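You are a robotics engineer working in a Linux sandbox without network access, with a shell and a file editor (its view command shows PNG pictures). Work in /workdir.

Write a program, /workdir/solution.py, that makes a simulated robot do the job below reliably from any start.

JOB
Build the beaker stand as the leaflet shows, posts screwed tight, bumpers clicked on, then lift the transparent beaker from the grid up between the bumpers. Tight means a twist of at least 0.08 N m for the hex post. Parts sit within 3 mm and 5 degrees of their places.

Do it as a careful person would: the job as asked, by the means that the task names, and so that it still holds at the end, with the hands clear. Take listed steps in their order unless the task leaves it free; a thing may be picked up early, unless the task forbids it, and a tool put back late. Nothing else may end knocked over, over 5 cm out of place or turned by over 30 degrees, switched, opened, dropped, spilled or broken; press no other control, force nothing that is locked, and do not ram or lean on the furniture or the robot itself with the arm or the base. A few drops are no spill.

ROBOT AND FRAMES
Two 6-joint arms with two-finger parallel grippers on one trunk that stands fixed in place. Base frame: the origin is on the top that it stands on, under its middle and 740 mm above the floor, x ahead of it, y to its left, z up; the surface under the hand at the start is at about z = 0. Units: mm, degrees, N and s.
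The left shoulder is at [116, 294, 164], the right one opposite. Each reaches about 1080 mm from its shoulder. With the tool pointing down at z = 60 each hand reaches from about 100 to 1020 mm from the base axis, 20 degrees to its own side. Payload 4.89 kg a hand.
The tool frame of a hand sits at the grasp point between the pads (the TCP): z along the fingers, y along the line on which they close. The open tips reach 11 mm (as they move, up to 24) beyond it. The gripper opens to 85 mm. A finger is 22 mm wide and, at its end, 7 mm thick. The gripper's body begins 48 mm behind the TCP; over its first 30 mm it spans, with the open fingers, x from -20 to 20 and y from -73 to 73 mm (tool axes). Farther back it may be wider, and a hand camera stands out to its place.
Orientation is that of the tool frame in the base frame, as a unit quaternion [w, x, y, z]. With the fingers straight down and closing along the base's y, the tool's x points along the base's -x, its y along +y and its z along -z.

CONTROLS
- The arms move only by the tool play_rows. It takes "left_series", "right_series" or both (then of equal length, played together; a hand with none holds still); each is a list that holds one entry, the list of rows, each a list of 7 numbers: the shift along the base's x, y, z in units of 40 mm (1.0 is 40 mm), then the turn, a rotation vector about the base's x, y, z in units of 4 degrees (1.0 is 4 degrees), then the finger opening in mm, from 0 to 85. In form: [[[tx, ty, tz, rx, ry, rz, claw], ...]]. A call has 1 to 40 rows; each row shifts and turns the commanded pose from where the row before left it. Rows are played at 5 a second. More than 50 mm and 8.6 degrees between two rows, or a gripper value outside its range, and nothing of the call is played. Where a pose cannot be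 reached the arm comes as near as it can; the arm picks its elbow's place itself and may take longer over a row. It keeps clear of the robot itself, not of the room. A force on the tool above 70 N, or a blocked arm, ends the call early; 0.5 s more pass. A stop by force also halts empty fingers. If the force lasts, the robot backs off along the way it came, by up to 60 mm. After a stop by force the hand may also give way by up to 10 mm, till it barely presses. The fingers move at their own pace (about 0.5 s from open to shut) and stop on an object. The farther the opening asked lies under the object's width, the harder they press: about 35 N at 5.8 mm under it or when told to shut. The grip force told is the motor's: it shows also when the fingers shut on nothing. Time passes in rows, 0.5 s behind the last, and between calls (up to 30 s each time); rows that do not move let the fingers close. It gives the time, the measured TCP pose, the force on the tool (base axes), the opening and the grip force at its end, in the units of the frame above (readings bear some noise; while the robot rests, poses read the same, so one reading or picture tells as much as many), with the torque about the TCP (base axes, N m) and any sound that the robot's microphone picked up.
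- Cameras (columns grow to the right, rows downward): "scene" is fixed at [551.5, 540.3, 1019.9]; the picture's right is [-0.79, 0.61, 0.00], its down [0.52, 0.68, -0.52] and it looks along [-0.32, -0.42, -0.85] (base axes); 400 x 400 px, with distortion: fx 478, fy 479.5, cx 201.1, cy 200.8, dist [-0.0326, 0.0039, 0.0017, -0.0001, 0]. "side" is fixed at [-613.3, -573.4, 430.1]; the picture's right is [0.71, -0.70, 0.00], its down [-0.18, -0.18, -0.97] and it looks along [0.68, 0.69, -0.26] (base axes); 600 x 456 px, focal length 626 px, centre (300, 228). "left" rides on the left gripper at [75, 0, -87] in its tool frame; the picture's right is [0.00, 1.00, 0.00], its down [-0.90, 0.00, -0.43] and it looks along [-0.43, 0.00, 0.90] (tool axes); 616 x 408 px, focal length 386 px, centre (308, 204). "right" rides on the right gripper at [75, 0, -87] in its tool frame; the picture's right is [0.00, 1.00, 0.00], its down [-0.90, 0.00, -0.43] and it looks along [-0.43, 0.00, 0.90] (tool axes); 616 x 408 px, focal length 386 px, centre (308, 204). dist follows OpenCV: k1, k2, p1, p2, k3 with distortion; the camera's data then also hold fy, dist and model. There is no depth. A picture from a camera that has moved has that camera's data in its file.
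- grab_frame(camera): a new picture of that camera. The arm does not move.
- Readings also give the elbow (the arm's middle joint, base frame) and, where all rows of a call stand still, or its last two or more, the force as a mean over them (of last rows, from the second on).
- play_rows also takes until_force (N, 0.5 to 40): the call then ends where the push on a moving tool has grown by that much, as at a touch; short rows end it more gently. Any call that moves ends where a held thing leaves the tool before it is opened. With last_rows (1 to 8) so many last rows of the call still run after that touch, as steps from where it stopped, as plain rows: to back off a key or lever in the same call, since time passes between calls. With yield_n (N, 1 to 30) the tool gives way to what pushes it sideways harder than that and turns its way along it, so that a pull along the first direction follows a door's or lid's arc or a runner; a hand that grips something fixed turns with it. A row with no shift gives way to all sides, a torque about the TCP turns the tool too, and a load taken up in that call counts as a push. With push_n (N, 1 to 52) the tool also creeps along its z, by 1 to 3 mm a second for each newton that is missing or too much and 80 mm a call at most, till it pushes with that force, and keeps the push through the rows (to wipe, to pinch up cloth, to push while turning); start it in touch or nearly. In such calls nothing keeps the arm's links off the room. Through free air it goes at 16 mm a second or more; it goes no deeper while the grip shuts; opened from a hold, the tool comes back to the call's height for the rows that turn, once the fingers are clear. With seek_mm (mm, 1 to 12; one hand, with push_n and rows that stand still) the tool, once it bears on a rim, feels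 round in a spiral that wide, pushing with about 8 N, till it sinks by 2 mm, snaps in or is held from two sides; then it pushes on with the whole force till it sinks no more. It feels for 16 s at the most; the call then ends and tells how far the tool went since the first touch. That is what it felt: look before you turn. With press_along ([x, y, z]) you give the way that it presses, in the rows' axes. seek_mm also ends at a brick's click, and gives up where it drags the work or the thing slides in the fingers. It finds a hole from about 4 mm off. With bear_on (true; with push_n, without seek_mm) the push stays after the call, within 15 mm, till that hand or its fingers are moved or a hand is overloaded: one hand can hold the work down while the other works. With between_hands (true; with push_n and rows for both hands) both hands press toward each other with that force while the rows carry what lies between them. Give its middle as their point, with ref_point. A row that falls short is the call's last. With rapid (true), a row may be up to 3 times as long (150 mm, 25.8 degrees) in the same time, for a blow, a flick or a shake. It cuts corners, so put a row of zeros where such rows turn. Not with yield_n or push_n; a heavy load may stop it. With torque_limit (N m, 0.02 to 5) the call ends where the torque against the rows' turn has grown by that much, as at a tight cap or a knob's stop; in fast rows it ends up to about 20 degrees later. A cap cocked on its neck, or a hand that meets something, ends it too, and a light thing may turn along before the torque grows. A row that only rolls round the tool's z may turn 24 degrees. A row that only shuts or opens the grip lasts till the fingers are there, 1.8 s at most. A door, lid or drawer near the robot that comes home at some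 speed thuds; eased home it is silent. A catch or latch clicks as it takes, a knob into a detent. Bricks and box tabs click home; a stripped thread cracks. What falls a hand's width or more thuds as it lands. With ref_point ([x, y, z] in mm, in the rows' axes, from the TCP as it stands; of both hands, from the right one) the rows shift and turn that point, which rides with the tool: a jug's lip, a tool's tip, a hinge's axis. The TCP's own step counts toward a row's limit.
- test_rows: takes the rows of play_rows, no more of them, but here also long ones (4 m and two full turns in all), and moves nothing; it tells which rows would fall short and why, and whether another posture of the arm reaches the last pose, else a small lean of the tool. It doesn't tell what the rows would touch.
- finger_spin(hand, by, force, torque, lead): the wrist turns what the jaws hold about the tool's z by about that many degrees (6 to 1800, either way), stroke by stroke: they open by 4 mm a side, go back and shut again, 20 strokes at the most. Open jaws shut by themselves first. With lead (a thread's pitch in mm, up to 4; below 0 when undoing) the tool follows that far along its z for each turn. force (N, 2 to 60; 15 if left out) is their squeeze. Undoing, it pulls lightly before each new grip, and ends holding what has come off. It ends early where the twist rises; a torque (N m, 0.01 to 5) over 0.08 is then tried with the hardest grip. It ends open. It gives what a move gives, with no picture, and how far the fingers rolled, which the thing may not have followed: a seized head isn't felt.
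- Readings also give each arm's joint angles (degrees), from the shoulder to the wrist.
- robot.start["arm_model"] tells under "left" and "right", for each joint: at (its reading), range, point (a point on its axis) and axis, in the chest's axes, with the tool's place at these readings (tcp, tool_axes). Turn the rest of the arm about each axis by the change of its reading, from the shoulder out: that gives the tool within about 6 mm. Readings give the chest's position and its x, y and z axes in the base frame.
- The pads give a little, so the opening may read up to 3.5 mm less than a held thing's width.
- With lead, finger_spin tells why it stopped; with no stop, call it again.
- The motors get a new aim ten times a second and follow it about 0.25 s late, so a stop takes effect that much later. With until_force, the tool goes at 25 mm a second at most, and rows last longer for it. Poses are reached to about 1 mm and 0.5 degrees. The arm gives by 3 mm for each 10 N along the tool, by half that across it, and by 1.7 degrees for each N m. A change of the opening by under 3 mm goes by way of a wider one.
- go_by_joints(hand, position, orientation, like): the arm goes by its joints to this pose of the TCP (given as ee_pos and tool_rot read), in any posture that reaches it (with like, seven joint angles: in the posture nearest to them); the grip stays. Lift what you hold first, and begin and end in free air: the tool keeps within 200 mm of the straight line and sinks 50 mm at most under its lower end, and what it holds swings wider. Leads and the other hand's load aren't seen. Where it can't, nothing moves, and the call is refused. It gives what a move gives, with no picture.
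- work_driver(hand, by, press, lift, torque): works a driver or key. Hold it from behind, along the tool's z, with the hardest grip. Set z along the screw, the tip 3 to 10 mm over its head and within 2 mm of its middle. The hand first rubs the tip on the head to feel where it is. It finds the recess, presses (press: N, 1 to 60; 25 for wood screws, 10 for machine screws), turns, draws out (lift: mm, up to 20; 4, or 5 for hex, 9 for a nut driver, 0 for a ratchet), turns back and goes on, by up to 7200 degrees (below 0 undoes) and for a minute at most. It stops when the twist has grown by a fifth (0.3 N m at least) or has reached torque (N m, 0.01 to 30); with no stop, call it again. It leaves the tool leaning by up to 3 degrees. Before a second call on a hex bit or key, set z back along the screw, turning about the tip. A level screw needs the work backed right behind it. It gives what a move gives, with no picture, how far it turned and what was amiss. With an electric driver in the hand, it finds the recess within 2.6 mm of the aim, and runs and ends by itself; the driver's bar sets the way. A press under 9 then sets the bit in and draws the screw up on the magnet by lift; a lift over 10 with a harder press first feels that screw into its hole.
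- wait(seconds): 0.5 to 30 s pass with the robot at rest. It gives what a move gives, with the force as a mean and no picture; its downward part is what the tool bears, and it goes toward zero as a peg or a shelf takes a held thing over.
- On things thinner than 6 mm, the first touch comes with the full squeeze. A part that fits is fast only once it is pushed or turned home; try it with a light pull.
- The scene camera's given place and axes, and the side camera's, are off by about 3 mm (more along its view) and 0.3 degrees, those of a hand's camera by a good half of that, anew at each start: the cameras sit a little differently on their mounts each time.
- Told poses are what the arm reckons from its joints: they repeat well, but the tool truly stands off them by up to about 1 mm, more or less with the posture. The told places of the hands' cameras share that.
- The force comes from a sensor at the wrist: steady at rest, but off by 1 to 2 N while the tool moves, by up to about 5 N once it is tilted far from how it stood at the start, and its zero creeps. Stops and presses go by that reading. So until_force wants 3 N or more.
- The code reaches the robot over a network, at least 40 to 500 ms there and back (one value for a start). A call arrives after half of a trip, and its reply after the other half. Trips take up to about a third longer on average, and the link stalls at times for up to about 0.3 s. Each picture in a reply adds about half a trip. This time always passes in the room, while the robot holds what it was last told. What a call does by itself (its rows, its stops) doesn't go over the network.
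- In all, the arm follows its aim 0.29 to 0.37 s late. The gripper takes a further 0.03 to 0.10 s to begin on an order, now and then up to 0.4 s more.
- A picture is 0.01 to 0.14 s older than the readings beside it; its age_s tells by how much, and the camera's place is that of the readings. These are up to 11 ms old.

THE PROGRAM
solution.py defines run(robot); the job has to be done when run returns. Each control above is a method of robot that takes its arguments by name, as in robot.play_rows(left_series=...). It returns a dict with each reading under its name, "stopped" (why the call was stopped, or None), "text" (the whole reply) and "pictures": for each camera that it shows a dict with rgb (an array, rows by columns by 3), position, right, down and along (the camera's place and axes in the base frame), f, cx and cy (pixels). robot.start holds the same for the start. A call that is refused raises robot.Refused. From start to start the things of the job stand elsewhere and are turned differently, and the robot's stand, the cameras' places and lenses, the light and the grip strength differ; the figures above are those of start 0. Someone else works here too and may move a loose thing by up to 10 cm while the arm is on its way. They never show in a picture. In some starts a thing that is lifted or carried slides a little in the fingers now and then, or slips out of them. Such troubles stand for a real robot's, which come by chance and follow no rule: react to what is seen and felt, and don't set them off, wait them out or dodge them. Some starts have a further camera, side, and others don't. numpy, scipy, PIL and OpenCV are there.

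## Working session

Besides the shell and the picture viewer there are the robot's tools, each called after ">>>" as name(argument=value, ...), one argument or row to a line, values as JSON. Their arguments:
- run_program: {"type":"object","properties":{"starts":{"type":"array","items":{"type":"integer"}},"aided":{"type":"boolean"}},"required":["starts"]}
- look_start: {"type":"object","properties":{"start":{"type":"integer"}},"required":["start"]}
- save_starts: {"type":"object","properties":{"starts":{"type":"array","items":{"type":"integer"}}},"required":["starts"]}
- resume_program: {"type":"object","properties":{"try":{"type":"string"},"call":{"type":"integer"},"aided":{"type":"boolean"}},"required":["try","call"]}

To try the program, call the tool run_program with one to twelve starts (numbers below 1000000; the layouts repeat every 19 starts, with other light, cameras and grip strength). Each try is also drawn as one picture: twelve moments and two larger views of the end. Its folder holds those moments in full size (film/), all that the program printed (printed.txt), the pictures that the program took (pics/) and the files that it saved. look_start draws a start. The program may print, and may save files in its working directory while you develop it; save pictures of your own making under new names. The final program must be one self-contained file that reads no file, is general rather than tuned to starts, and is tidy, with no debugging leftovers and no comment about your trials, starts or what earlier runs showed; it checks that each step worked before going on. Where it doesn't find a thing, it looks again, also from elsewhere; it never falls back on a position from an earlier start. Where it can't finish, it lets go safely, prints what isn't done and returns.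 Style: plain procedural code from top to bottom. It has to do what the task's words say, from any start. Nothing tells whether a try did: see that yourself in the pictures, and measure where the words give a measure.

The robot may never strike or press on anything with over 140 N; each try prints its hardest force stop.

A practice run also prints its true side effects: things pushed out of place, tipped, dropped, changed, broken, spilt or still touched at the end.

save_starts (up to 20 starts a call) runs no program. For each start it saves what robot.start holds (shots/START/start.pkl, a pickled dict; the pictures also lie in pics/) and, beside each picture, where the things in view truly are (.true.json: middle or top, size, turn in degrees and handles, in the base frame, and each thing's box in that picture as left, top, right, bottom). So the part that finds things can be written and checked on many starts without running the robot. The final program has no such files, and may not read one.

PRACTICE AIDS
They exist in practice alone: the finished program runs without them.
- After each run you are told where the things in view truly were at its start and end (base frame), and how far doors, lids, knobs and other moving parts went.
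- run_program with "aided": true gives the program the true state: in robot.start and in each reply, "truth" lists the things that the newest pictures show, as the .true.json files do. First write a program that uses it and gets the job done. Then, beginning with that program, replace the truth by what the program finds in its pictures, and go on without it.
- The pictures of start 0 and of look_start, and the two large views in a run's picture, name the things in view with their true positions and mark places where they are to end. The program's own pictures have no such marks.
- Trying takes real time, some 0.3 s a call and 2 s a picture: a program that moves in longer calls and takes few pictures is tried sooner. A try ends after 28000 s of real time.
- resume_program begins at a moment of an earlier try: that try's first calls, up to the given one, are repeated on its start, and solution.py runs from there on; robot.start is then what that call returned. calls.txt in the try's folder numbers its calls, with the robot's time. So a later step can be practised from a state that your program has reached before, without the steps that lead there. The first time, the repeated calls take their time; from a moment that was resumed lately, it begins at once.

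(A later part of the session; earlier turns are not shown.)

View /tmp/last100.png

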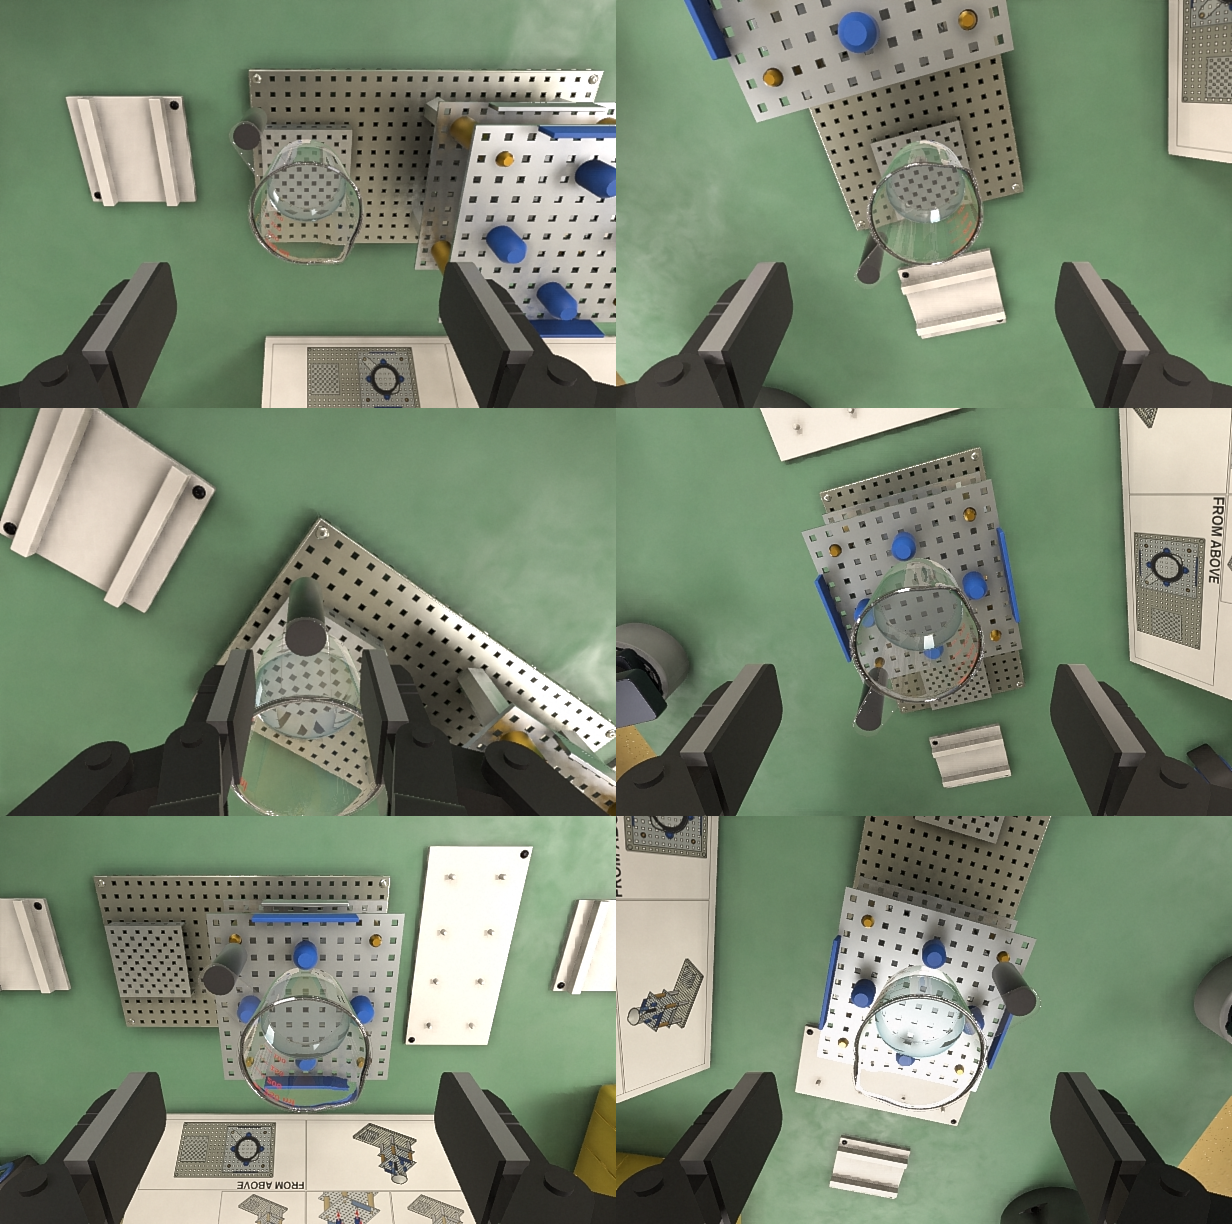

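>>> run_program(
  starts=[107,108,109,110,111,112,113],
)

```text
start 107: the program ran to its end; ended at 1605 s after 693 calls; force stops 0; side effects: none; picture: runs/035_start107/film.png
truly, at the start (base frame, mm): brass spacer middle [315.0, 200.0, 41.0], turned 35.0 degrees; brass spacer middle [248.0, 43.0, 35.0], turned -167.0 degrees; brass spacer middle [511.0, 222.0, 35.0], turned -141.0 degrees; brass spacer middle [564.0, 205.0, 35.0], turned -130.0 degrees; plain deck middle [287.0, 350.0, 22.0], turned -22.0 degrees; pinned deck middle [318.0, -404.0, 19.0], turned 72.0 degrees; small transparent beaker middle [353.0, -173.0, 72.0], turned 35.0 degrees; hex post middle [286.0, 145.0, 44.0], turned -90.0 degrees; hex post middle [341.0, 145.0, 44.0], turned -90.0 degrees; hex post middle [396.0, 145.0, 44.0], turned -90.0 degrees; hex post middle [451.0, 145.0, 44.0], turned -90.0 degrees; guide bumper middle [129.0, 15.0, 11.0], turned -50.0 degrees; guide bumper middle [173.0, -12.0, 11.0], turned -78.0 degrees; guide bumper middle [276.0, 2.0, 11.0], turned -19.0 degrees; guide bumper middle [211.0, -138.0, 11.0], turned 53.0 degrees; leaflet middle [652.0, -77.0, 133.0], turned -95.0 degrees
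truly, at the end (base frame, mm): brass spacer middle [419.0, 50.0, 110.0], turned 5.0 degrees; brass spacer middle [418.0, -51.0, 110.0], turned -106.0 degrees; brass spacer middle [318.0, -51.0, 110.0], turned -171.0 degrees; brass spacer middle [317.0, 51.0, 110.0], turned -70.0 degrees; plain deck middle [368.0, 0.0, 82.0], turned -90.0 degrees; pinned deck middle [368.0, 0.0, 145.0], turned -90.0 degrees; small transparent beaker middle [355.0, -13.0, 180.0], turned 45.0 degrees; hex post middle [317.0, -51.0, 51.0], turned 151.0 degrees; hex post middle [419.0, 51.0, 51.0], turned -150.0 degrees; hex post middle [419.0, -51.0, 51.0], turned -150.0 degrees; hex post middle [317.0, 51.0, 51.0], turned -149.0 degrees; guide bumper middle [325.0, 0.0, 151.0], turned -31.0 degrees; guide bumper middle [368.0, -42.0, 151.0], turned -61.0 degrees; guide bumper middle [368.0, 43.0, 151.0], turned -18.0 degrees; guide bumper middle [410.0, 0.0, 151.0], turned 24.0 degrees; parts bin middle [648.0, 460.0, 63.0], turned -86.0 degrees
Trying again: the fingers did not shut on the bumper
The stand is built and the beaker stands on it.

start 108: the program ran to its end; ended at 1457 s after 659 calls; force stops 0; side effects: none; picture: runs/035_start108/film.png
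truly, at the start (base frame, mm): brass spacer middle [445.0, 88.0, 20.0], turned 31.0 degrees; brass spacer middle [73.0, 46.0, 35.0], turned -153.0 degrees; brass spacer middle [574.0, 181.0, 35.0], turned -120.0 degrees; brass spacer middle [479.0, 250.0, 35.0], turned -177.0 degrees; plain deck middle [282.0, 318.0, 21.0], turned -70.0 degrees; pinned deck middle [405.0, -385.0, 21.0], turned -5.0 degrees; small transparent beaker middle [360.0, -170.0, 72.0], turned 33.0 degrees; hex post middle [286.0, 145.0, 44.0], turned -90.0 degrees; hex post middle [341.0, 145.0, 44.0], turned -90.0 degrees; hex post middle [396.0, 145.0, 44.0], turned -90.0 degrees; hex post middle [476.0, 193.0, 44.0], turned -88.0 degrees; guide bumper middle [180.0, 9.0, 11.0], turned 120.0 degrees; guide bumper middle [247.0, 86.0, 11.0], turned -47.0 degrees; guide bumper middle [205.0, -57.0, 11.0], turned -94.0 degrees; guide bumper middle [260.0, -166.0, 11.0], turned -115.0 degrees; leaflet middle [656.0, -94.0, 133.0], turned -98.0 degrees
truly, at the end (base frame, mm): brass spacer middle [419.0, -51.0, 110.0], turned -2.0 degrees; brass spacer middle [317.0, 51.0, 110.0], turned 13.0 degrees; brass spacer middle [317.0, -51.0, 110.0], turned -150.0 degrees; brass spacer middle [419.0, 50.0, 110.0], turned 138.0 degrees; plain deck middle [368.0, 0.0, 82.0], turned -90.0 degrees; pinned deck middle [368.0, 0.0, 145.0], turned 90.0 degrees; small transparent beaker middle [355.0, -14.0, 180.0], turned 46.0 degrees; hex post middle [317.0, 51.0, 51.0], turned -150.0 degrees; hex post middle [317.0, -51.0, 51.0], turned -150.0 degrees; hex post middle [419.0, -51.0, 51.0], turned -151.0 degrees; hex post middle [419.0, 51.0, 51.0], turned -29.0 degrees; guide bumper middle [369.0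, -43.0, 151.0], turned 135.0 degrees; guide bumper middle [411.0, 0.0, 151.0], turned -17.0 degrees; guide bumper middle [368.0, 42.0, 151.0], turned -94.0 degrees; guide bumper middle [326.0, 0.0, 151.0], turned -130.0 degrees; parts bin middle [648.0, 460.0, 63.0], turned -86.0 degrees
The stand is built and the beaker stands on it.

start 109: the program ran to its end; ended at 1486 s after 645 calls; force stops 0; side effects: none; picture: runs/035_start109/film.png
truly, at the start (base frame, mm): brass spacer middle [363.0, 186.0, 41.0], turned -168.0 degrees; brass spacer middle [224.0, 231.0, 35.0], turned -118.0 degrees; brass spacer middle [460.0, 43.0, 35.0], turned 127.0 degrees; brass spacer middle [522.0, 67.0, 35.0], turned 139.0 degrees; plain deck middle [251.0, 344.0, 18.0], turned -80.0 degrees; pinned deck middle [342.0, -367.0, 23.0], turned 4.0 degrees; small transparent beaker middle [353.0, -173.0, 72.0], turned 35.0 degrees; hex post middle [286.0, 145.0, 44.0], turned -90.0 degrees; hex post middle [341.0, 145.0, 44.0], turned -90.0 degrees; hex post middle [396.0, 145.0, 44.0], turned -90.0 degrees; hex post middle [451.0, 145.0, 44.0], turned -90.0 degrees; guide bumper middle [262.0, 15.0, 11.0], turned -73.0 degrees; guide bumper middle [187.0, -43.0, 11.0], turned -56.0 degrees; guide bumper middle [206.0, -125.0, 11.0], turned 93.0 degrees; guide bumper middle [197.0, -83.0, 11.0], turned -109.0 degrees; tape measure middle [688.0, -420.0, 33.0], turned -65.0 degrees
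truly, at the end (base frame, mm): brass spacer middle [317.0, -51.0, 110.0], turned 163.0 degrees; brass spacer middle [419.0, -50.0, 110.0], turned 82.0 degrees; brass spacer middle [419.0, 51.0, 110.0], turned 123.0 degrees; plain deck middle [368.0, 1.0, 82.0], turned -90.0 degrees; pinned deck middle [369.0, 0.0, 145.0], turned 90.0 degrees; small transparent beaker middle [355.0, -13.0, 180.0], turned 45.0 degrees; hex post middle [419.0, 51.0, 51.0], turned -86.0 degrees; hex post middle [419.0, -51.0, 51.0], turned -149.0 degrees; hex post middle [317.0, -51.0, 51.0], turned -30.0 degrees; hex post middle [317.0, 51.0, 51.0], turned -150.0 degrees; guide bumper middle [411.0, 0.0, 151.0], turned -103.0 degrees; guide bumper middle [369.0, 42.0, 151.0], turned -86.0 degrees; guide bumper middle [326.0, 0.0, 151.0], turned 63.0 degrees; guide bumper middle [369.0, -43.0, 151.0], turned -155.0 degrees; parts bin middle [648.0, 460.0, 63.0], turned -86.0 degrees; tape measure middle [688.0, -420.0, 33.0], turned -65.0 degrees
The stand is built and the beaker stands on it.

start 110: the program ran to its end; ended at 1420 s after 643 calls; force stops 0; side effects: none; picture: runs/035_start110/film.png
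truly, at the start (base frame, mm): brass spacer middle [108.0, 72.0, 35.0], turned 31.0 degrees; brass spacer middle [172.0, 122.0, 35.0], turned -104.0 degrees; brass spacer middle [220.0, 104.0, 35.0], turned -87.0 degrees; brass spacer middle [165.0, 180.0, 35.0], turned 66.0 degrees; plain deck middle [377.0, 292.0, 25.0], turned 158.0 degrees; pinned deck middle [388.0, -420.0, 22.0], turned 92.0 degrees; small transparent beaker middle [353.0, -223.0, 72.0], turned 35.0 degrees; hex post middle [286.0, 95.0, 44.0], turned -90.0 degrees; hex post middle [341.0, 95.0, 44.0], turned -90.0 degrees; hex post middle [396.0, 95.0, 44.0], turned -90.0 degrees; hex post middle [451.0, 95.0, 44.0], turned -90.0 degrees; guide bumper middle [211.0, -12.0, 11.0], turned 164.0 degrees; guide bumper middle [189.0, -109.0, 11.0], turned -63.0 degrees; guide bumper middle [266.0, -83.0, 11.0], turned -115.0 degrees; guide bumper middle [213.0, -151.0, 11.0], turned 102.0 degrees; tape measure middle [688.0, -470.0, 33.0], turned -65.0 degrees
truly, at the end (base frame, mm): brass spacer middle [317.0, 1.0, 110.0], turned 136.0 degrees; brass spacer middle [419.0, 0.0, 110.0], turned -104.0 degrees; brass spacer middle [419.0, -101.0, 110.0], turned -176.0 degrees; brass spacer middle [317.0, -101.0, 110.0], turned 51.0 degrees; plain deck middle [368.0, -51.0, 82.0], turned 90.0 degrees; pinned deck middle [368.0, -50.0, 145.0], turned -90.0 degrees; small transparent beaker middle [354.0, -62.0, 180.0], turned 46.0 degrees; hex post middle [317.0, -101.0, 51.0], turned -89.0 degrees; hex post middle [419.0, -101.0, 51.0], turned -150.0 degrees; hex post middle [419.0, 1.0, 51.0], turned -150.0 degrees; hex post middle [317.0, 1.0, 51.0], turned -150.0 degrees; guide bumper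 middle [368.0, -7.0, 151.0], turned 179.0 degrees; guide bumper middle [326.0, -50.0, 151.0], turned -92.0 degrees; guide bumper middle [411.0, -50.0, 151.0], turned -85.0 degrees; guide bumper middle [368.0, -92.0, 151.0], turned 102.0 degrees; parts bin middle [648.0, 410.0, 63.0], turned -86.0 degrees
The stand is built and the beaker stands on it.

start 111: the program ran to its end; ended at 1477 s after 671 calls; force stops 0; side effects: none; picture: runs/035_start111/film.png
truly, at the start (base frame, mm): brass spacer middle [119.0, 183.0, 35.0], turned -90.0 degrees; brass spacer middle [495.0, 98.0, 35.0], turned -47.0 degrees; brass spacer middle [200.0, 147.0, 35.0], turned -134.0 degrees; brass spacer middle [175.0, -80.0, 35.0], turned -67.0 degrees; plain deck middle [403.0, 301.0, 21.0], turned -52.0 degrees; pinned deck middle [420.0, -469.0, 22.0], turned 79.0 degrees; small transparent beaker middle [353.0, -273.0, 72.0], turned 35.0 degrees; hex post middle [285.0, 45.0, 44.0], turned -90.0 degrees; hex post middle [340.0, 45.0, 44.0], turned -90.0 degrees; hex post middle [387.0, 71.0, 44.0], turned -64.0 degrees; hex post middle [450.0, 45.0, 44.0], turned -90.0 degrees; guide bumper middle [269.0, -61.0, 11.0], turned -92.0 degrees; guide bumper middle [245.0, -98.0, 11.0], turned -72.0 degrees; guide bumper middle [204.0, -171.0, 11.0], turned 66.0 degrees; guide bumper middle [230.0, -246.0, 11.0], turned -96.0 degrees; leaflet middle [638.0, -197.0, 133.0], turned -88.0 degrees
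truly, at the end (base frame, mm): brass spacer middle [317.0, -49.0, 110.0], turned 180.0 degrees; brass spacer middle [419.0, -50.0, 110.0], turned -62.0 degrees; brass spacer middle [317.0, -151.0, 110.0], turned -134.0 degrees; brass spacer middle [418.0, -151.0, 110.0], turned -67.0 degrees; plain deck middle [368.0, -101.0, 82.0], turned -90.0 degrees; pinned deck middle [368.0, -100.0, 145.0], turned -90.0 degrees; small transparent beaker middle [354.0, -112.0, 180.0], turned 45.0 degrees; hex post middle [419.0, -49.0, 51.0], turned -90.0 degrees; hex post middle [419.0, -151.0, 51.0], turned -150.0 degrees; hex post middle [317.0, -49.0, 51.0], turned -90.0 degrees; hex post middle [317.0, -151.0, 51.0], turned -150.0 degrees; guide bumper middle [326.0, -100.0, 151.0], turned -107.0 degrees; guide bumper middle [411.0, -100.0, 151.0], turned -88.0 degrees; guide bumper middle [368.0, -57.0, 151.0], turned 65.0 degrees; guide bumper middle [368.0, -142.0, 151.0], turned -111.0 degrees; parts bin middle [648.0, 360.0, 63.0], turned -86.0 degrees
The stand is built and the beaker stands on it.

start 112: the program ran to its end; ended at 1610 s after 762 calls; force stops 0; side effects: none; picture: runs/035_start112/film.png
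truly, at the start (base frame, mm): brass spacer middle [323.0, 181.0, 41.0], turned 163.0 degrees; brass spacer middle [478.0, -27.0, 35.0], turned 161.0 degrees; brass spacer middle [193.0, 249.0, 35.0], turned 113.0 degrees; brass spacer middle [152.0, 28.0, 35.0], turned -146.0 degrees; plain deck middle [390.0, 405.0, 20.0], turned -139.0 degrees; pinned deck middle [353.0, -403.0, 19.0], turned -9.0 degrees; small transparent beaker middle [356.0, -171.0, 72.0], turned 37.0 degrees; hex post middle [286.0, 145.0, 44.0], turned -90.0 degrees; hex post middle [341.0, 145.0, 44.0], turned -90.0 degrees; hex post middle [396.0, 145.0, 44.0], turned -90.0 degrees; hex post middle [451.0, 145.0, 44.0], turned -90.0 degrees; guide bumper middle [255.0, 60.0, 11.0], turned -18.0 degrees; guide bumper middle [238.0, -26.0, 11.0], turned -78.0 degrees; guide bumper middle [239.0, -175.0, 11.0], turned 13.0 degrees; guide bumper middle [246.0, -74.0, 11.0], turned -84.0 degrees; leaflet middle [664.0, -37.0, 133.0], turned -87.0 degrees
truly, at the end (base frame, mm): brass spacer middle [419.0, 51.0, 110.0], turned 133.0 degrees; brass spacer middle [419.0, -51.0, 110.0], turned 26.0 degrees; brass spacer middle [318.0, 51.0, 110.0], turned -7.0 degrees; brass spacer middle [318.0, -51.0, 110.0], turned -127.0 degrees; plain deck middle [368.0, -1.0, 82.0], turned 90.0 degrees; pinned deck middle [368.0, 1.0, 145.0], turned 90.0 degrees; small transparent beaker middle [355.0, -13.0, 180.0], turned 45.0 degrees; hex post middle [317.0, -51.0, 51.0], turned 150.0 degrees; hex post middle [419.0, 51.0, 51.0], turned -90.0 degrees; hex post middle [419.0, -51.0, 51.0], turned -150.0 degrees; hex post middle [317.0, 51.0, 51.0], turned -91.0 degrees; guide bumper middle [411.0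, 0.0, 151.0], turned -33.0 degrees; guide bumper middle [368.0, 43.0, 151.0], turned -48.0 degrees; guide bumper middle [326.0, 1.0, 151.0], turned -2.0 degrees; guide bumper middle [368.0, -42.0, 151.0], turned -115.0 degrees; parts bin middle [648.0, 460.0, 63.0], turned -86.0 degrees
Trying again: the hex post slipped out of the fingers
Trying again: the plain deck is no longer where it was seen
Trying again: the pinned deck slipped out of the fingers
The stand is built and the beaker stands on it.

start 113: the program ran to its end; ended at 1544 s after 729 calls; force stops 0; side effects: none; picture: runs/035_start113/film.png
truly, at the start (base frame, mm): brass spacer middle [190.0, 107.0, 35.0], turned 94.0 degrees; brass spacer middle [154.0, 104.0, 35.0], turned 0.0 degrees; brass spacer middle [82.0, -88.0, 35.0], turned -85.0 degrees; brass spacer middle [160.0, -33.0, 35.0], turned 55.0 degrees; plain deck middle [410.0, 284.0, 25.0], turned -104.0 degrees; pinned deck middle [399.0, -404.0, 25.0], turned -70.0 degrees; small transparent beaker middle [359.0, -226.0, 72.0], turned 37.0 degrees; hex post middle [286.0, 95.0, 44.0], turned -90.0 degrees; hex post middle [341.0, 95.0, 44.0], turned -90.0 degrees; hex post middle [396.0, 95.0, 44.0], turned -90.0 degrees; hex post middle [529.0, 29.0, 10.0], turned 79.0 degrees; guide bumper middle [186.0, -143.0, 11.0], turned 1.0 degrees; guide bumper middle [273.0, 2.0, 11.0], turned -93.0 degrees; guide bumper middle [257.0, -122.0, 11.0], turned -81.0 degrees; guide bumper middle [217.0, -207.0, 11.0], turned 34.0 degrees; leaflet middle [641.0, 72.0, 133.0], turned -92.0 degrees
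truly, at the end (base frame, mm): brass spacer middle [418.0, 1.0, 110.0], turned 49.0 degrees; brass spacer middle [317.0, -101.0, 110.0], turned 1.0 degrees; brass spacer middle [317.0, 1.0, 110.0], turned -139.0 degrees; brass spacer middle [419.0, -101.0, 110.0], turned 40.0 degrees; plain deck middle [367.0, -51.0, 82.0], turned 90.0 degrees; pinned deck middle [368.0, -50.0, 145.0], turned 90.0 degrees; small transparent beaker middle [354.0, -63.0, 180.0], turned 45.0 degrees; hex post middle [317.0, -101.0, 51.0], turned -90.0 degrees; hex post middle [419.0, -101.0, 51.0], turned -150.0 degrees; hex post middle [419.0, 1.0, 51.0], turned -150.0 degrees; hex post middle [317.0, 1.0, 51.0], turned 30.0 degrees; guide bumper middle [368.0, -7.0, 151.0], turned 1.0 degrees; guide bumper middle [368.0, -92.0, 151.0], turned -97.0 degrees; guide bumper middle [411.0, -50.0, 151.0], turned -66.0 degrees; guide bumper middle [326.0, -50.0, 151.0], turned 20.0 degrees; parts bin middle [648.0, 410.0, 63.0], turned -86.0 degrees
Trying again: the fingers did not shut on the bumper
Trying again: the spacer has slid in the fingers
The stand is built and the beaker stands on it.
```

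```bash
cd /workdir; grep -n -i -E "spin|torque" solution.py | head -20; grep -n -i -B2 -A3 "finger_spin" runs/035_start109/calls.txt | cut -c1-200 | head -80
```

```text
188:    spin = roll + wrapped(yaw1 - yaw0 - roll)
189:    angle = np.hypot(spin, np.linalg.norm(lean1 - lean0))
191:    return [(start[0] + shift * s, turn(lean0 + (lean1 - lean0) * s) @ yawed(yaw0 + spin * s) @ DOWN)
1295:def spins(kind):
1306:    for spin, pitch, aside in grid(spins(kind), pitches, (0, -6, 6)):
1307:        rot = yawed(spin) @ turn([0, pitch, 0]) @ DOWN
1309:            middle = (pad + abs(pitch) / 8) * UP + aside * yawed(spin)[:, 0]
1446:        return max((joined(part["frame"], (TIP_HOLD[kind] * UP, yawed(spin) @ DOWN)) for spin in spins(kind)),
1640:        reply = noted(robot.finger_spin(hand=hand, by=1260, force=15, torque=0.15, lead=1.25))
149-149 234.5 s play_rows
150-150 236.0 s play_rows
151:151 298.7 s finger_spin
152:152 320.6 s finger_spin
153-153 323.1 s play_rows
154-154 325.8 s test_rows
155-155 326.0 s test_rows
--
180-180 378.4 s play_rows
181-181 380.5 s play_rows
182:182 450.3 s finger_spin
183-183 452.8 s play_rows
184-184 455.4 s test_rows
185-185 455.7 s test_rows
--
210-210 505.3 s play_rows
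211-211 507.5 s play_rows
212:212 570.6 s finger_spin
213:213 592.1 s finger_spin
214-214 594.7 s play_rows
215-215 597.4 s test_rows
216-216 597.6 s test_rows
--
241-241 648.6 s play_rows
242-242 650.8 s play_rows
243:243 720.9 s finger_spin
244-244 723.4 s play_rows
245-245 723.7 s test_rows
246-246 724.0 s test_rows
```

```bash
cd /workdir; cat src/j_work.py
```

```text
# --------------------------------------------------------------- picking up

WIDTH = {"hex post": 19.0, "spacer": 18.0, "bumper": 16.5, "beaker": 20.0}
TIP_HOLD = {"hex post": 55.0, "spacer": 55.0, "bumper": 35.0}   # from the foot to the TCP of a hand that takes over


def in_hand(hand):
    """The held part, in the base frame."""
    return dict(held[hand], frame=joined(tool(hand), held[hand]["frame"]))


def spins(kind):
    return range(30, 390, 60) if kind == "hex post" else range(0, 360, 15)


def hold_of(pose, cost, width, slack=16.0):
    return dict(pose=pose, cost=cost, width=width, opening=min(width + slack, OPEN))


def standing_holds(kind, pitches):
    """Holds in the frame of a standing small part."""
    pads = ((13.0, 0.0),) if kind == "bumper" else ((24.0, 0.0), (39.0, 4.0))
    for spin, pitch, aside in grid(spins(kind), pitches, (0, -6, 6)):
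        rot = yawed(spin) @ turn([0, pitch, 0]) @ DOWN
        for pad, cost in pads:
            middle = (pad + abs(pitch) / 8) * UP + aside * yawed(spin)[:, 0]
            yield hold_of((middle - 15 * rot[:, 2], rot), cost + abs(pitch) / 4 + abs(aside) / 2, WIDTH[kind])


def lying_holds(kind):
    """Holds in the frame of a lying part, x down. The cheap ones are near its foot and leave its tip
    to the other hand; the others, across it anywhere or by its ends, serve to get it into the open."""
    length, width = KINDS[kind]["length"], 22.0 if kind == "hex post" else WIDTH[kind]
    spots = {-3.5: 0, 10: 10, 22: 11} if kind == "bumper" else {13: 0, 3: 3, 25: 10, 35: 10, 45: 10, 55: 11}
    for flip, pitch, roll, deep in grid((0, 180), (0, -15, 15, -30, 30), (0, -12, 12), (6.5, 3.5)):
        rot = yawed(roll) @ turn([0, 90 + pitch, 0]) @ yawed(flip)
        cost = abs(pitch) / 4 + abs(roll) / 4 + 6.5 - deep
        for along, slack in grid(list(spots), (14, 8)):
            pose = along * UP + (deep - tip_reach(width)) * rot[:, 2], rot
            yield hold_of(pose, cost + spots[along] + (14 - slack) / 2, width, slack)
    for flip, roll, aside in grid((-90, 90), (0, -15, 15, -30, 30), (0, -4, 4, -7, 7)):
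        rot = yawed(roll) @ turn([0, 90, 0]) @ yawed(flip)
        pose = length / 2 * UP + aside * rot[:, 0] + (6 - abs(roll) / 8 - tip_reach(length)) * rot[:, 2], rot
        yield hold_of(pose, 11 + abs(roll) / 4 + abs(aside) / 2, length, 12)


def tab_holds():
    """Holds in the frame of a deck."""
    for side, flip, along, pitch in grid((0, 180), (-90, 90), (0, -14, 14), (0, -10, 10, -20, 20)):
        pads = yawed(side) @ [DECK_HALF - TAB_THICK / 2, along, 11 + abs(pitch) / 8]
        rot = yawed(side + flip) @ turn([0, pitch, 0]) @ DOWN
        yield hold_of(backed((pads, rot), 15), abs(along) / 2 + abs(pitch) / 4, TAB_THICK)


def times_tried(pose):
    return sum(np.linalg.norm(pose[0] - position) < 20 and np.trace(pose[1] @ rot.T) > 2.9 for position, rot in tried)


def holds_on(hand, part):
    """The ways to take hold of the part; those like one that has been tried cost more."""
    kind, frame = part["kind"], part["frame"]
    if kind in DECKS:
        load = lifted(bulk(part)[:, :2], SHOULDER_HEIGHT)
        holds = [dict(hold, cost=hold["cost"] + max(0, 30 - shoulder_gap(hand, joined(frame, hold["pose"]), load)))
                 for hold in tab_holds()]
    elif kind == "beaker":
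        goal = goal_at(hand, kind, MIDDLE[0], STEPS[kind]["turns"][0])
        holds = [hold_of(backed((HANDLE_FOOT + (-pitch / 4, 0, 5), turn([0, pitch, 0]) @ yawed(flip) @ DOWN), 15),
                         pitch / 2, WIDTH[kind]) for flip, pitch in grid((0, 180), (0, 7, 14))]
        holds = [hold for hold in holds if abs(wrist_roll(hand, *joined(goal, hold["pose"]))) < 155]
    elif is_upright(part):
        holds = standing_holds(kind, (0, -12, 12, -24, 24, -36, 36))
    elif tilt(frame[1][:, 2]) > 145:
        frame, holds = joined(frame, (KINDS[kind]["length"] * UP, DOWN)), standing_holds(kind, (0, -12, -24, -36))
    else:
        frame, holds = (frame[0], along_axes(frame[1][:, 2])), lying_holds(kind)
    holds = [dict(hold, pose=joined(frame, hold["pose"])) for hold in holds]
    return [dict(hold, cost=hold["cost"] + 8 * times_tried(hold["pose"])) for hold in holds]


def take_hold(robot, hand, part, hold):
    """Shuts the fingers on the part and checks that it is between them."""
    width = set_jaws(robot, hand, 0)
    if not 0.8 * hold["width"] - 1 < width < hold["width"] + 4:
        set_jaws(robot, hand, hold["opening"])
        raise Trouble(f"the fingers did not shut on the {part['kind']}")
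    origin, rot = joined(inverse(tool(hand)), part["frame"])
    if part["kind"] in SMALL and abs(rot[1, 2]) < 0.7:
        origin, rot = origin * [1, 0, 1], aligning(rot[:, 2], rot[:, 2] * [1, 0, 1]) @ rot
    held[hand] = dict(kind=part["kind"], frame=(origin, rot), width=width, place=place_of(part),
                      fallen=part["kind"] in SMALL and rot[2, 2] > -0.7)


def grasp(robot, hand, part):
    """Takes hold of a loose part, after a last look from above it. Tells whether there was room."""
    kind = part["kind"]
    park(robot, OTHER[hand])
    hold = best_hold(robot, hand, holds_on(hand, part), without_peg(obstacles(but=part), part["frame"][0]))
    if hold is None or not travel(robot, hand, raised(hold["pose"], 85 if kind in SMALL else 70), hold["opening"]):
        return False
    spread = 1.5 * np.eye(6)[[0, 1] if kind == "beaker" else [0, 1, 5]]
    again = resighted(matcher([look(robot, hand)], kind, close=True), part, spread,
                      within(part["frame"], centre_of(part)))
    shift = centre_of(again) - centre_of(part)
    if again["score"] < (0.4 if times_doubted(part) else 0.6) * LEAST[kind] or np.linalg.norm(shift) > 5:
        raise Trouble(f"the {kind} is no longer where it was seen")
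    pose = hold["pose"][0] + shift / 2, hold["pose"][1]
    tried.append(pose)
    move(robot, hand, [raised(pose, 65), pose], step=5, until_force=6)
    take_hold(robot, hand, dict(part, frame=(part["frame"][0] + shift / 2, part["frame"][1])), hold)
    forget(loose, part)
    return True


def check_hold(robot, hand, *more_eyes):
    """Looks at the held part and notes how far it has slid down and, if it hangs to one side, turned."""
    pose, part = tool(hand), in_hand(hand)
    (origin, rot), kind = part["frame"], part["kind"]
    if kind == "beaker":        # it hangs by the top of its handle, and its glass distorts the view
        return
    match = matcher([look(robot, eye) for eye in (hand, *more_eyes)], kind)
    lopsided = kind in DECKS or part["fallen"]
    pads, closing = placed(pose, 15 * UP), pose[1][:, 1]
    aside, ahead, rise, angle = grid((-0.5, 0, 0.5), (-1.2, 0, 1.2) if part["fallen"] else (0,),
                                     np.arange(-40, 16 if lopsided else 5), range(-40, 41, 2) if lopsided else (0,)).T
    turns = Rotation.from_rotvec(angle[:, None] * closing, degrees=True).as_matrix()
    origins = pads + turns @ (origin - pads) + rise[:, None] * UP + ahead[:, None] * np.cross(closing, UP)
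    rots = turns @ rot
    scores = sum(match(origins + aside[:, None] * closing, rots, layer) for layer in ("soft", "sharp")) / 2
    scores -= np.abs(rise) / 2000 + np.abs(angle) / 300
    guesses = [dict(part, score=0.1)]
    for _ in range(5):
        k = np.argmax(scores)
        guesses.append(dict(part, frame=(origins[k], rots[k]), score=scores[k]))
        scores[(np.abs(rise - rise[k]) < 3) & (np.abs(angle - angle[k]) < 5)] = -1
    if lopsided:
        spread = np.kron(np.eye(2), pose[1].T) * np.array([0.8, 0.4, 0.8, 0.5, 0.8, 0.6])[:, None]
        guesses = [dict(part, score=0.17)] + [resighted(match, each, spread, within(each["frame"], pads))
                                              for each in guesses]
    best = max(guesses, key=lambda each: each["score"] - np.linalg.norm(turn_vector(each["frame"][1] @ rot.T)) / 300)
    held[hand]["frame"] = joined(inverse(pose), best["frame"])


def can_pass(part):
    """Whether a held part that has fallen is held across its foot, so that another hand can take its tip."""
    if part["kind"] not in SMALL:
        return False
    axis = part["frame"][1][:, 2]
    tips = placed(part["frame"], (TIP_HOLD[part["kind"]] - tip_reach(part["width"])) * UP)
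    return abs(axis[0]) > 0.8 and tips[0] * np.sign(axis[0]) + 11 * min(axis[2], 0) > 12


def hand_over(robot, hand):
    """Passes a part that was picked up lying to the other hand, which takes it from its tip."""
    taker, kind = OTHER[hand], held[hand]["kind"]
    axis, own = unit([0, -SIDE[hand], 1]), held[hand]["frame"][1][:, 2]
    rots = [Rotation.align_vectors([axis, (sense, 0, 0)], [own, (0, 1, 0)])[0].as_matrix() for sense in (-1, 1)]
    meeting = np.array([stand[hand][0][0] + 125, 0, 200])
    if not any(travel(robot, hand, raised((meeting, min(rots, key=lambda rot: rot[2, 2])), by)) for by in (0, 60)):
        raise Trouble("the hands find no way to each other")

    def pose_on(part):
        return max((joined(part["frame"], (TIP_HOLD[kind] * UP, yawed(spin) @ DOWN)) for spin in spins(kind)),
                   key=lambda pose: pose[1][:, 0] @ tool(hand)[1][:, 2])

    hold = hold_of(pose_on(in_hand(hand)), 0, WIDTH[kind])
    set_jaws(robot, taker, hold["opening"])
    move(robot, taker, [raised(backed(hold["pose"], 200), 40), backed(hold["pose"], 70)])
    check_hold(robot, hand, taker)
    move(robot, taker, [backed(pose_on(in_hand(hand)), 60)], step=10, degrees=4)
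    part = resighted(matcher([look(robot, taker)], kind), in_hand(hand), np.eye(6)[:3])
    if part["score"] < LEAST[kind]:
        raise Trouble(f"the {taker} hand does not see the {kind} that it is to take")
    move(robot, taker, [backed(pose_on(part), 55), pose_on(part)], step=4, until_force=5)
    take_hold(robot, taker, part, hold)
    let_go(robot, hand)
    move(robot, hand, [backed(tool(hand), 120)], step=15)
    park(robot, hand)
    return taker


def place_of(part):
    """The free place on the stand where the part already sits; None if it sits on none."""
    kind, (origin, rot) = part["kind"], joined(inverse(stand["left"]), part["frame"])
    step = STEPS[kind]
    turned = kind in SMALL or min(abs(wrapped(heading(rot[:, 0]) - angle)) for angle in step["turns"]) < 3
    low = -2.5 < origin[2] - step["height"] < (6 if kind == "hex post" else 3)
    level = tilt(rot[:, 2]) < (4 if kind in SMALL else 1.5)
    return next((place for place in free_places(kind)
                 if turned and low and level and apart(origin, place) < 3 and kind != "beaker"), None)


def free_places(kind):
    return [place for place in STEPS[kind]["places"]
            if not any(part["kind"] == kind and (part["place"] == place).all() for part in fitted)]


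def hands_for(spot):
    """The hands, the one on the spot's side of the table first."""
    return HANDS if spot[1] > (stand["left"][0][1] - 40) * spot[0] / 600 else HANDS[::-1]


def is_sure(part, doubted):
    """Whether a sighting from close by is good enough to reach for."""
    return part["score"] > LEAST[part["kind"]] + (0.05 if is_upright(part) else 0.11) - 0.03 * min(doubted, 2)


def fetch(robot, part):
    """Takes a close look at the part and picks it up. Returns the hand that holds it."""
    kind, doubted = part["kind"], times_doubted(part)
    for _ in range(3):
        spot = centre_of(part)
        hands = hands_for(placed(stand["left"], RISER) if kind == "beaker" else spot)
        hands = hands[::-1 if doubted % 3 == 2 and abs(spot[1]) < 130 else 1]
        views = views_around(robot, hands[0], spot, 230 if kind in SMALL else 280, 45 * doubted)
        forget(loose, part)
        take_stock(views, spot, 130)
        near = [other for other in loose
                if other["kind"] == kind and is_sure(other, doubted) and apart(centre_of(other), spot) < 130]
        if not near:
            raise Trouble(f"a closer look shows no {kind} there")
        part = min(near, key=lambda other: apart(centre_of(other), spot))
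        if apart(centre_of(part), spot) < 25:
            break
    hand = next((hand for hand in hands if grasp(robot, hand, part)), None)
    if hand is None:
        raise Trouble(f"there is no room to take hold of the {kind}")
    if held[hand]["place"] is None:
        move(robot, hand, [raised(tool(hand), 25)], step=6)
    return hand_over(robot, hand) if can_pass(held[hand]) else hand


# -------------------------------------------------------------- setting down

def lower(robot, hand, briskly, slowly):
    """Goes down by these two stretches, or until the hand meets something."""
    steps = [3] * round(briskly / 3) + [1] * round(slowly)
    return play(robot, hand, [[0, 0, -step / 40, 0, 0, 0, 0] for step in steps], until_force=4)


def room_under(kind):
    return SWING if kind == "beaker" else SLIDE


def let_go(robot, hand):
    set_jaws(robot, hand, min(held.pop(hand)["width"] + 12, OPEN))


def hover_over(robot, hand, goals, height):
    """Carries the held part to that height over one of the goal frames. Tells whether the hand had room."""
    points = without_peg(obstacles(), goals[0][0])
    for _ in range(3):
        before = held[hand]["frame"]
        holds = [dict(hold_of(joined(goal, inverse(before)), 0, held[hand]["width"], 12), goal=goal) for goal in goals]
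        hold = best_hold(robot, hand, holds, points)
        if hold is None or not travel(robot, hand, raised(hold["pose"], height)):
            return False
        check_hold(robot, hand)
        if np.linalg.norm(turn_vector(held[hand]["frame"][1] @ before[1].T)) < 10:
            break
    move(robot, hand, [raised(joined(hold["goal"], inverse(held[hand]["frame"])), height)], step=8, degrees=3)
    return True


def resting_frame(part):
    """How a held part comes to rest at the origin: standing if it is held so, else lying
    or, if it is on its head, aslant so that it topples."""
    if not part["fallen"]:
        return np.array([50.0 * (part["kind"] == "beaker"), 0, 0]), np.eye(3)
    (origin, rot), axis = part["frame"], part["frame"][1][:, 2]
    lean = 0 if abs(axis[1]) > 0.7 else 45 if axis[2] > 0.7 else np.degrees(np.arctan(axis[2] / axis[0]))
    pose = np.zeros(3), turn([0, lean, 0]) @ DOWN
    tips = grid((-13, 13), (0,), (tip_reach(part["width"]) + 1,))
    lowest = placed(pose, np.vstack([bulk(part), tips]))[:, 2].min()
    return joined((-at_height(placed(pose, middle_of(part)), lowest), pose[1]), (origin, rot))


def roll_upright(robot, hand):
    """Draws the handle back and down if the beaker has come down askew, so that it rolls onto its foot."""
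    (position, rot), (foot, axes) = tool(hand), in_hand(hand)["frame"]
    sag = foot[2] - SLIDE
    if 0 < sag < SWING:
        arc = [(position - sag * (2.2 * share * axes[:, 0] + share ** 2 * UP), rot) for share in (0.3, 0.6, 0.8, 1)]
        play(robot, hand, rows_through(hand, arc, 4, 4), until_force=25)


def set_down(robot, hand):
    """Lowers the held part until it meets what is under it, and leaves it there."""
    lower(robot, hand, max(0, bulk(in_hand(hand))[:, 2].min() - 10), 45)
    if held[hand]["kind"] == "beaker":
        roll_upright(robot, hand)
    loose.append(dict(kind=held[hand]["kind"], frame=in_hand(hand)["frame"], score=0.5))
    let_go(robot, hand)
    move(robot, hand, [raised(tool(hand), 80)], step=15)


def put_aside(robot, hand):
    """Sets the held part down on a bare stretch of the table, on the hand's own side."""
    kind, spots, rest = held[hand]["kind"], table["bare"], resting_frame(held[hand])
    reach = np.linalg.norm(spots[:, :2] - ARM_BASE * (1, SIDE[hand]), axis=1)
    spots = spots[(spots[:, 0] > 160) & (SIDE[hand] * spots[:, 1] > -100) & (reach > 280) & (reach < 680)]
    room = np.minimum(cKDTree(obstacles()[:, :2]).query(spots[:, :2])[0], cKDTree(table["taken"]).query(spots)[0] + 20)
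    worth = np.minimum(room, 80 if kind in SMALL else 120) - np.linalg.norm(spots - tool(hand)[0], axis=1) / 30
    for _ in range(12):
        spot = spots[np.argmax(worth)] + DECK_THICK * UP * (kind in DECKS)
        worth[np.linalg.norm(spots - spot, axis=1) < 40] = -np.inf
        goals = [joined((spot, yawed(angle)), rest) for angle in range(0, 360, 30)]
        if hover_over(robot, hand, goals, room_under(kind) + 5):
            return set_down(robot, hand)
    raise Trouble(f"there is no room to put the {kind} aside")


def goal_at(hand, kind, place, angle=0):
    origin, rot = joined(stand[hand], (lifted(place, STEPS[kind]["height"]), yawed(angle)))
    return origin + nudge[hand], rot


def seat(robot, hand, place):
    """Lowers the held part onto its place, feeling for the stud or the pins if it meets their ends.
    Tells whether it clicked."""
    kind, gripped = held[hand]["kind"], held[hand]["frame"][0]
    goals = [goal_at(hand, kind, place, angle) for angle in STEPS[kind]["turns"]]
    peg = STEPS[kind]["peg"]

    def is_high():
        return in_hand(hand)["frame"][0][2] - goals[0][0][2] > {"hex post": 8, "beaker": 15}.get(kind, 5)

    for attempt in range(3 if kind in DECKS else 1):
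        if not hover_over(robot, hand, goals, peg + room_under(kind)):
            raise Trouble(f"the {hand} hand has no room at the {kind}'s place")
        if kind in SMALL and np.linalg.norm(held[hand]["frame"][0] - gripped) > 6:
            raise Trouble(f"the {kind} has slid in the fingers")
        reply = lower(robot, hand, room_under(kind) - 5, peg + 12)
        touched, heard = reply["stopped"], reply["text"]
        if is_high() and kind in DECKS:
            check_hold(robot, hand)
        if is_high() and kind != "beaker":
            heard += play(robot, hand, still(hand, 4), push_n=8, press_along=[0, 0, -1])["text"]
        if is_high() and (kind in SMALL or (kind in DECKS and attempt > 0)):
            heard += play(robot, hand, still(hand, 3), push_n=8, seek_mm=4, press_along=[0, 0, -1])["text"]
        if touched and not is_high():
            return "snap" in heard
        move(robot, hand, [raised(tool(hand), peg + 10)], step=6)
    mishaps.append(goals[0][0])
    raise Trouble(f"the {kind} does not go down onto its place")


def level_yaw(hand):
    """The tool's orientation with its lean taken out."""
    return yawed(lean_and_yaw(tool(hand)[1])[1]) @ DOWN


def screw_tight(robot, hand, foot):
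    """Turns the hex post that stands on a stud between the open fingers until the twist rises."""
    move(robot, hand, [(at_height(foot, PLATE_TOP + 56), level_yaw(hand))], step=3, degrees=3)
    for _ in range(3):
        reply = noted(robot.finger_spin(hand=hand, by=1260, force=15, torque=0.15, lead=1.25))
        jaws[hand] = reply[hand + "_opening"]
        if "twist" in reply["text"]:
            return True
    return False


def press_home(robot, hand, foot):
    """Presses on a bumper's head with shut fingers, so that it clicks if it has not yet."""
    top = foot + KINDS["bumper"]["length"] * UP
    move(robot, hand, [raised(tool(hand), 30), (top + 50 * UP, level_yaw(hand))], step=10, degrees=4)
    set_jaws(robot, hand, 0)
    lower(robot, hand, 12, 20)
    heard = play(robot, hand, still(hand, 5), push_n=15)["text"]
    return "snap" in heard or abs(tool(hand)[0][2] - tip_reach(0) - top[2] + 1) < 3


def fit(robot, hand):
    """Builds the held part into the stand."""
    kind, place, clicked = held[hand]["kind"], held[hand]["place"], False
    if place is None:
        about = cKDTree(np.vstack([ROBOT_BULK] + [bulk(part) for each in SMALL for part in likely(each)])[:, :2])
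        place = max(free_places(kind), key=lambda place: min(about.query(goal_at(hand, kind, place)[0][:2])[0], 50))
        clicked = seat(robot, hand, place)
    foot, rot = in_hand(hand)["frame"]
    goal = goal_at(hand, kind, place)[0]
    part = dict(kind=kind, frame=(goal, yawed(heading(rot[:, 0]))), place=place, score=0.5)
    loose.append(part)
    let_go(robot, hand)
    fast = True
    if kind == "hex post":
        fast = screw_tight(robot, hand, (foot + goal) / 2)
        nudge[hand] += fast * np.clip(at_height(tool(hand)[0] - goal, 0), -2, 2) / 2
    elif kind == "bumper" and not clicked:
        fast = press_home(robot, hand, goal)
    if not fast:
        raise Trouble(f"the {kind} is not fast")
    forget(loose, part)
    fitted.append(part)
    move(robot, hand, [raised(tool(hand), 75)], step=12)


def verify(robot, kind):
    """Looks at the parts of this kind on the stand. Those not seen in their places count as loose."""
    middle = placed(stand["left"], UP * (STEPS[kind]["height"] + 25))
    views = views_around(robot, "left", middle, 280 if kind == "beaker" else 250)
    for part in [part for part in fitted if part["kind"] == kind]:
        origin = goal_at("left", kind, part["place"])[0] - nudge["left"]
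        rots = np.array([part["frame"][1] @ yawed(angle) for angle in range(0, 60 if kind == "hex post" else 1, 3)])
        match = matcher(views, kind)
        rot = rots[np.argmax(match(np.tile(origin, (len(rots), 1)), rots, "sharp"))]
        spread = np.eye(6) if kind in DECKS else np.eye(6)[[0, 1, 2, 5]]
        seen = resighted(match, dict(part, frame=(origin, rot)), spread)
        astray = apart(seen["frame"][0], origin) > 2.7 or not -4 < seen["frame"][0][2] - origin[2] < 2.5
        if seen["score"] < 0.6 * LEAST[kind] or astray or tilt(seen["frame"][1][:, 2]) > 1.5:
            forget(fitted, part)
            loose.append(dict(seen, score=0.5))
    if missing(kind):
        raise Trouble(f"a look at the stand does not show each {kind} in its place")


# ------------------------------------------------------------------ the job

def recover(robot):
    """After a mishap: draws the hands back and sets down what they hold."""
    for hand in sorted(HANDS, key=lambda hand: hand in held):
        for attempt in range(4):
            try:
                pose = tool(hand)
                if attempt == 0 and pose[0][2] < 370:
                    meeting = hand not in held and np.linalg.norm(pose[0] - tool(OTHER[hand])[0]) < 200
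                    play(robot, hand, rows_through(hand, [backed(pose, 70) if meeting else raised(pose, 70)], 10, 4))
                if hand in held and attempt < 3:
                    check_hold(robot, hand)
                    put_aside(robot, hand)
                elif hand in held:
                    set_down(robot, hand)
                elif OTHER[hand] in held:
                    park(robot, hand)
                break
            except (Trouble, robot.Refused) as trouble:
                print("While making room:", trouble)


def well_seen(kind):
    return [part for part in likely(kind) if part["score"] > LEAST[kind] + 0.07]


def look_again(robot, kind):
    """Looks round each place where something went wrong, and over the whole table if a part is lost."""
    while mishaps:
        spot = mishaps.pop()
        floor = max([20] + [part["frame"][0][2] for part in fitted if apart(part["frame"][0], spot) < 100])
        take_stock(views_around(robot, hands_for(spot)[0], at_height(spot, floor), 300), spot, 200)
        if len(well_seen(kind)) < missing(kind) and table["surveys"] < MOST_SURVEYS:
            survey(robot)


def next_part(robot, kind):
    """The loose part of this kind to take next, after a new survey if none is well seen."""
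    parts = well_seen(kind)
    while not parts and table["surveys"] < MOST_SURVEYS:
        survey(robot)
        parts = likely(kind)
    if not likely(kind):
        raise Trouble(f"no {kind} is to be seen")
    return min(parts or likely(kind), key=lambda part: (times_doubted(part), apart(centre_of(part), stand["left"][0])))


def in_the_way(part):
    """The nearest small part, or the beaker, beside a part that has defied the hands twice."""
    gap = cKDTree(bulk(part)).query
    others = [(gap(bulk(other))[0].min(), other) for kind in SMALL + ("beaker",) for other in well_seen(kind)
              if times_doubted(part) > max(1, times_doubted(other)) and is_sure(part, 2)]
    return next((other for distance, other in sorted(others, key=lambda each: each[0]) if distance < 50), None)


def hemmed_in(kind):
    """A loose part of a later step that the hands could hardly take once the stand has grown."""
    order = list(STEPS)
    for later in SMALL:
        grown = [bulk(dict(kind=each, frame=goal_at("left", each, place)))
                 for each in order[:order.index(later) + 1] for place in STEPS[each]["places"]]
        for part in likely(later) if order.index(later) > order.index(kind) else []:
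            if apart(centre_of(part), stand["left"][0]) < 170 and not times_doubted(part):
                points = np.vstack([obstacles(but=part)] + grown)
                easy = [hold for hold in holds_on("left", part) if hold["cost"] < 10]
                if all(len(roomy_holds(hand, easy, points, 6)) < 6 for hand in HANDS):
                    return part
    return None


def get_bearings(robot):
    """Finds the stand and the parts, trying again after a mishap."""
    for _ in range(3):
        try:
            for hand in HANDS:
                park(robot, hand)
            if len(stand) < len(HANDS):
                find_stand(robot)
            return survey(robot)
        except (Trouble, robot.Refused) as trouble:
            print("Trying again:", trouble)
            recover(robot)
    raise Trouble("the stand and its parts cannot be made out")


def build(robot, kind):
    """Does one step of the leaflet, trying again after each mishap."""
    for _ in range(14 + 4 * missing(kind)):
        part = None
        try:
            look_again(robot, kind)
            if not missing(kind):
                return verify(robot, kind)
            part = hemmed_in(kind) or next_part(robot, kind)
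            part = in_the_way(part) or part
            hand = fetch(robot, part)
            if part["kind"] == kind and not held[hand]["fallen"]:
                fit(robot, hand)
            else:
                put_aside(robot, hand)
        except (Trouble, robot.Refused) as trouble:
            print("Trying again:", trouble)
            doubts.extend([part] if part else [])
            recover(robot)
    raise Trouble(f"too many tries with the {kind}")


def run(robot):
    noted(robot.start)
    try:
        get_bearings(robot)
        for kind in STEPS:
            build(robot, kind)
        for hand in HANDS:
            park(robot, hand)
    except (Trouble, robot.Refused) as trouble:
        print("Stopped:", trouble)
        recover(robot)
    left = [f"{missing(kind)} x {kind}" for kind in STEPS if missing(kind)]
    print("Not done: " + ", ".join(left) if left else "The stand is built and the beaker stands on it.")
```

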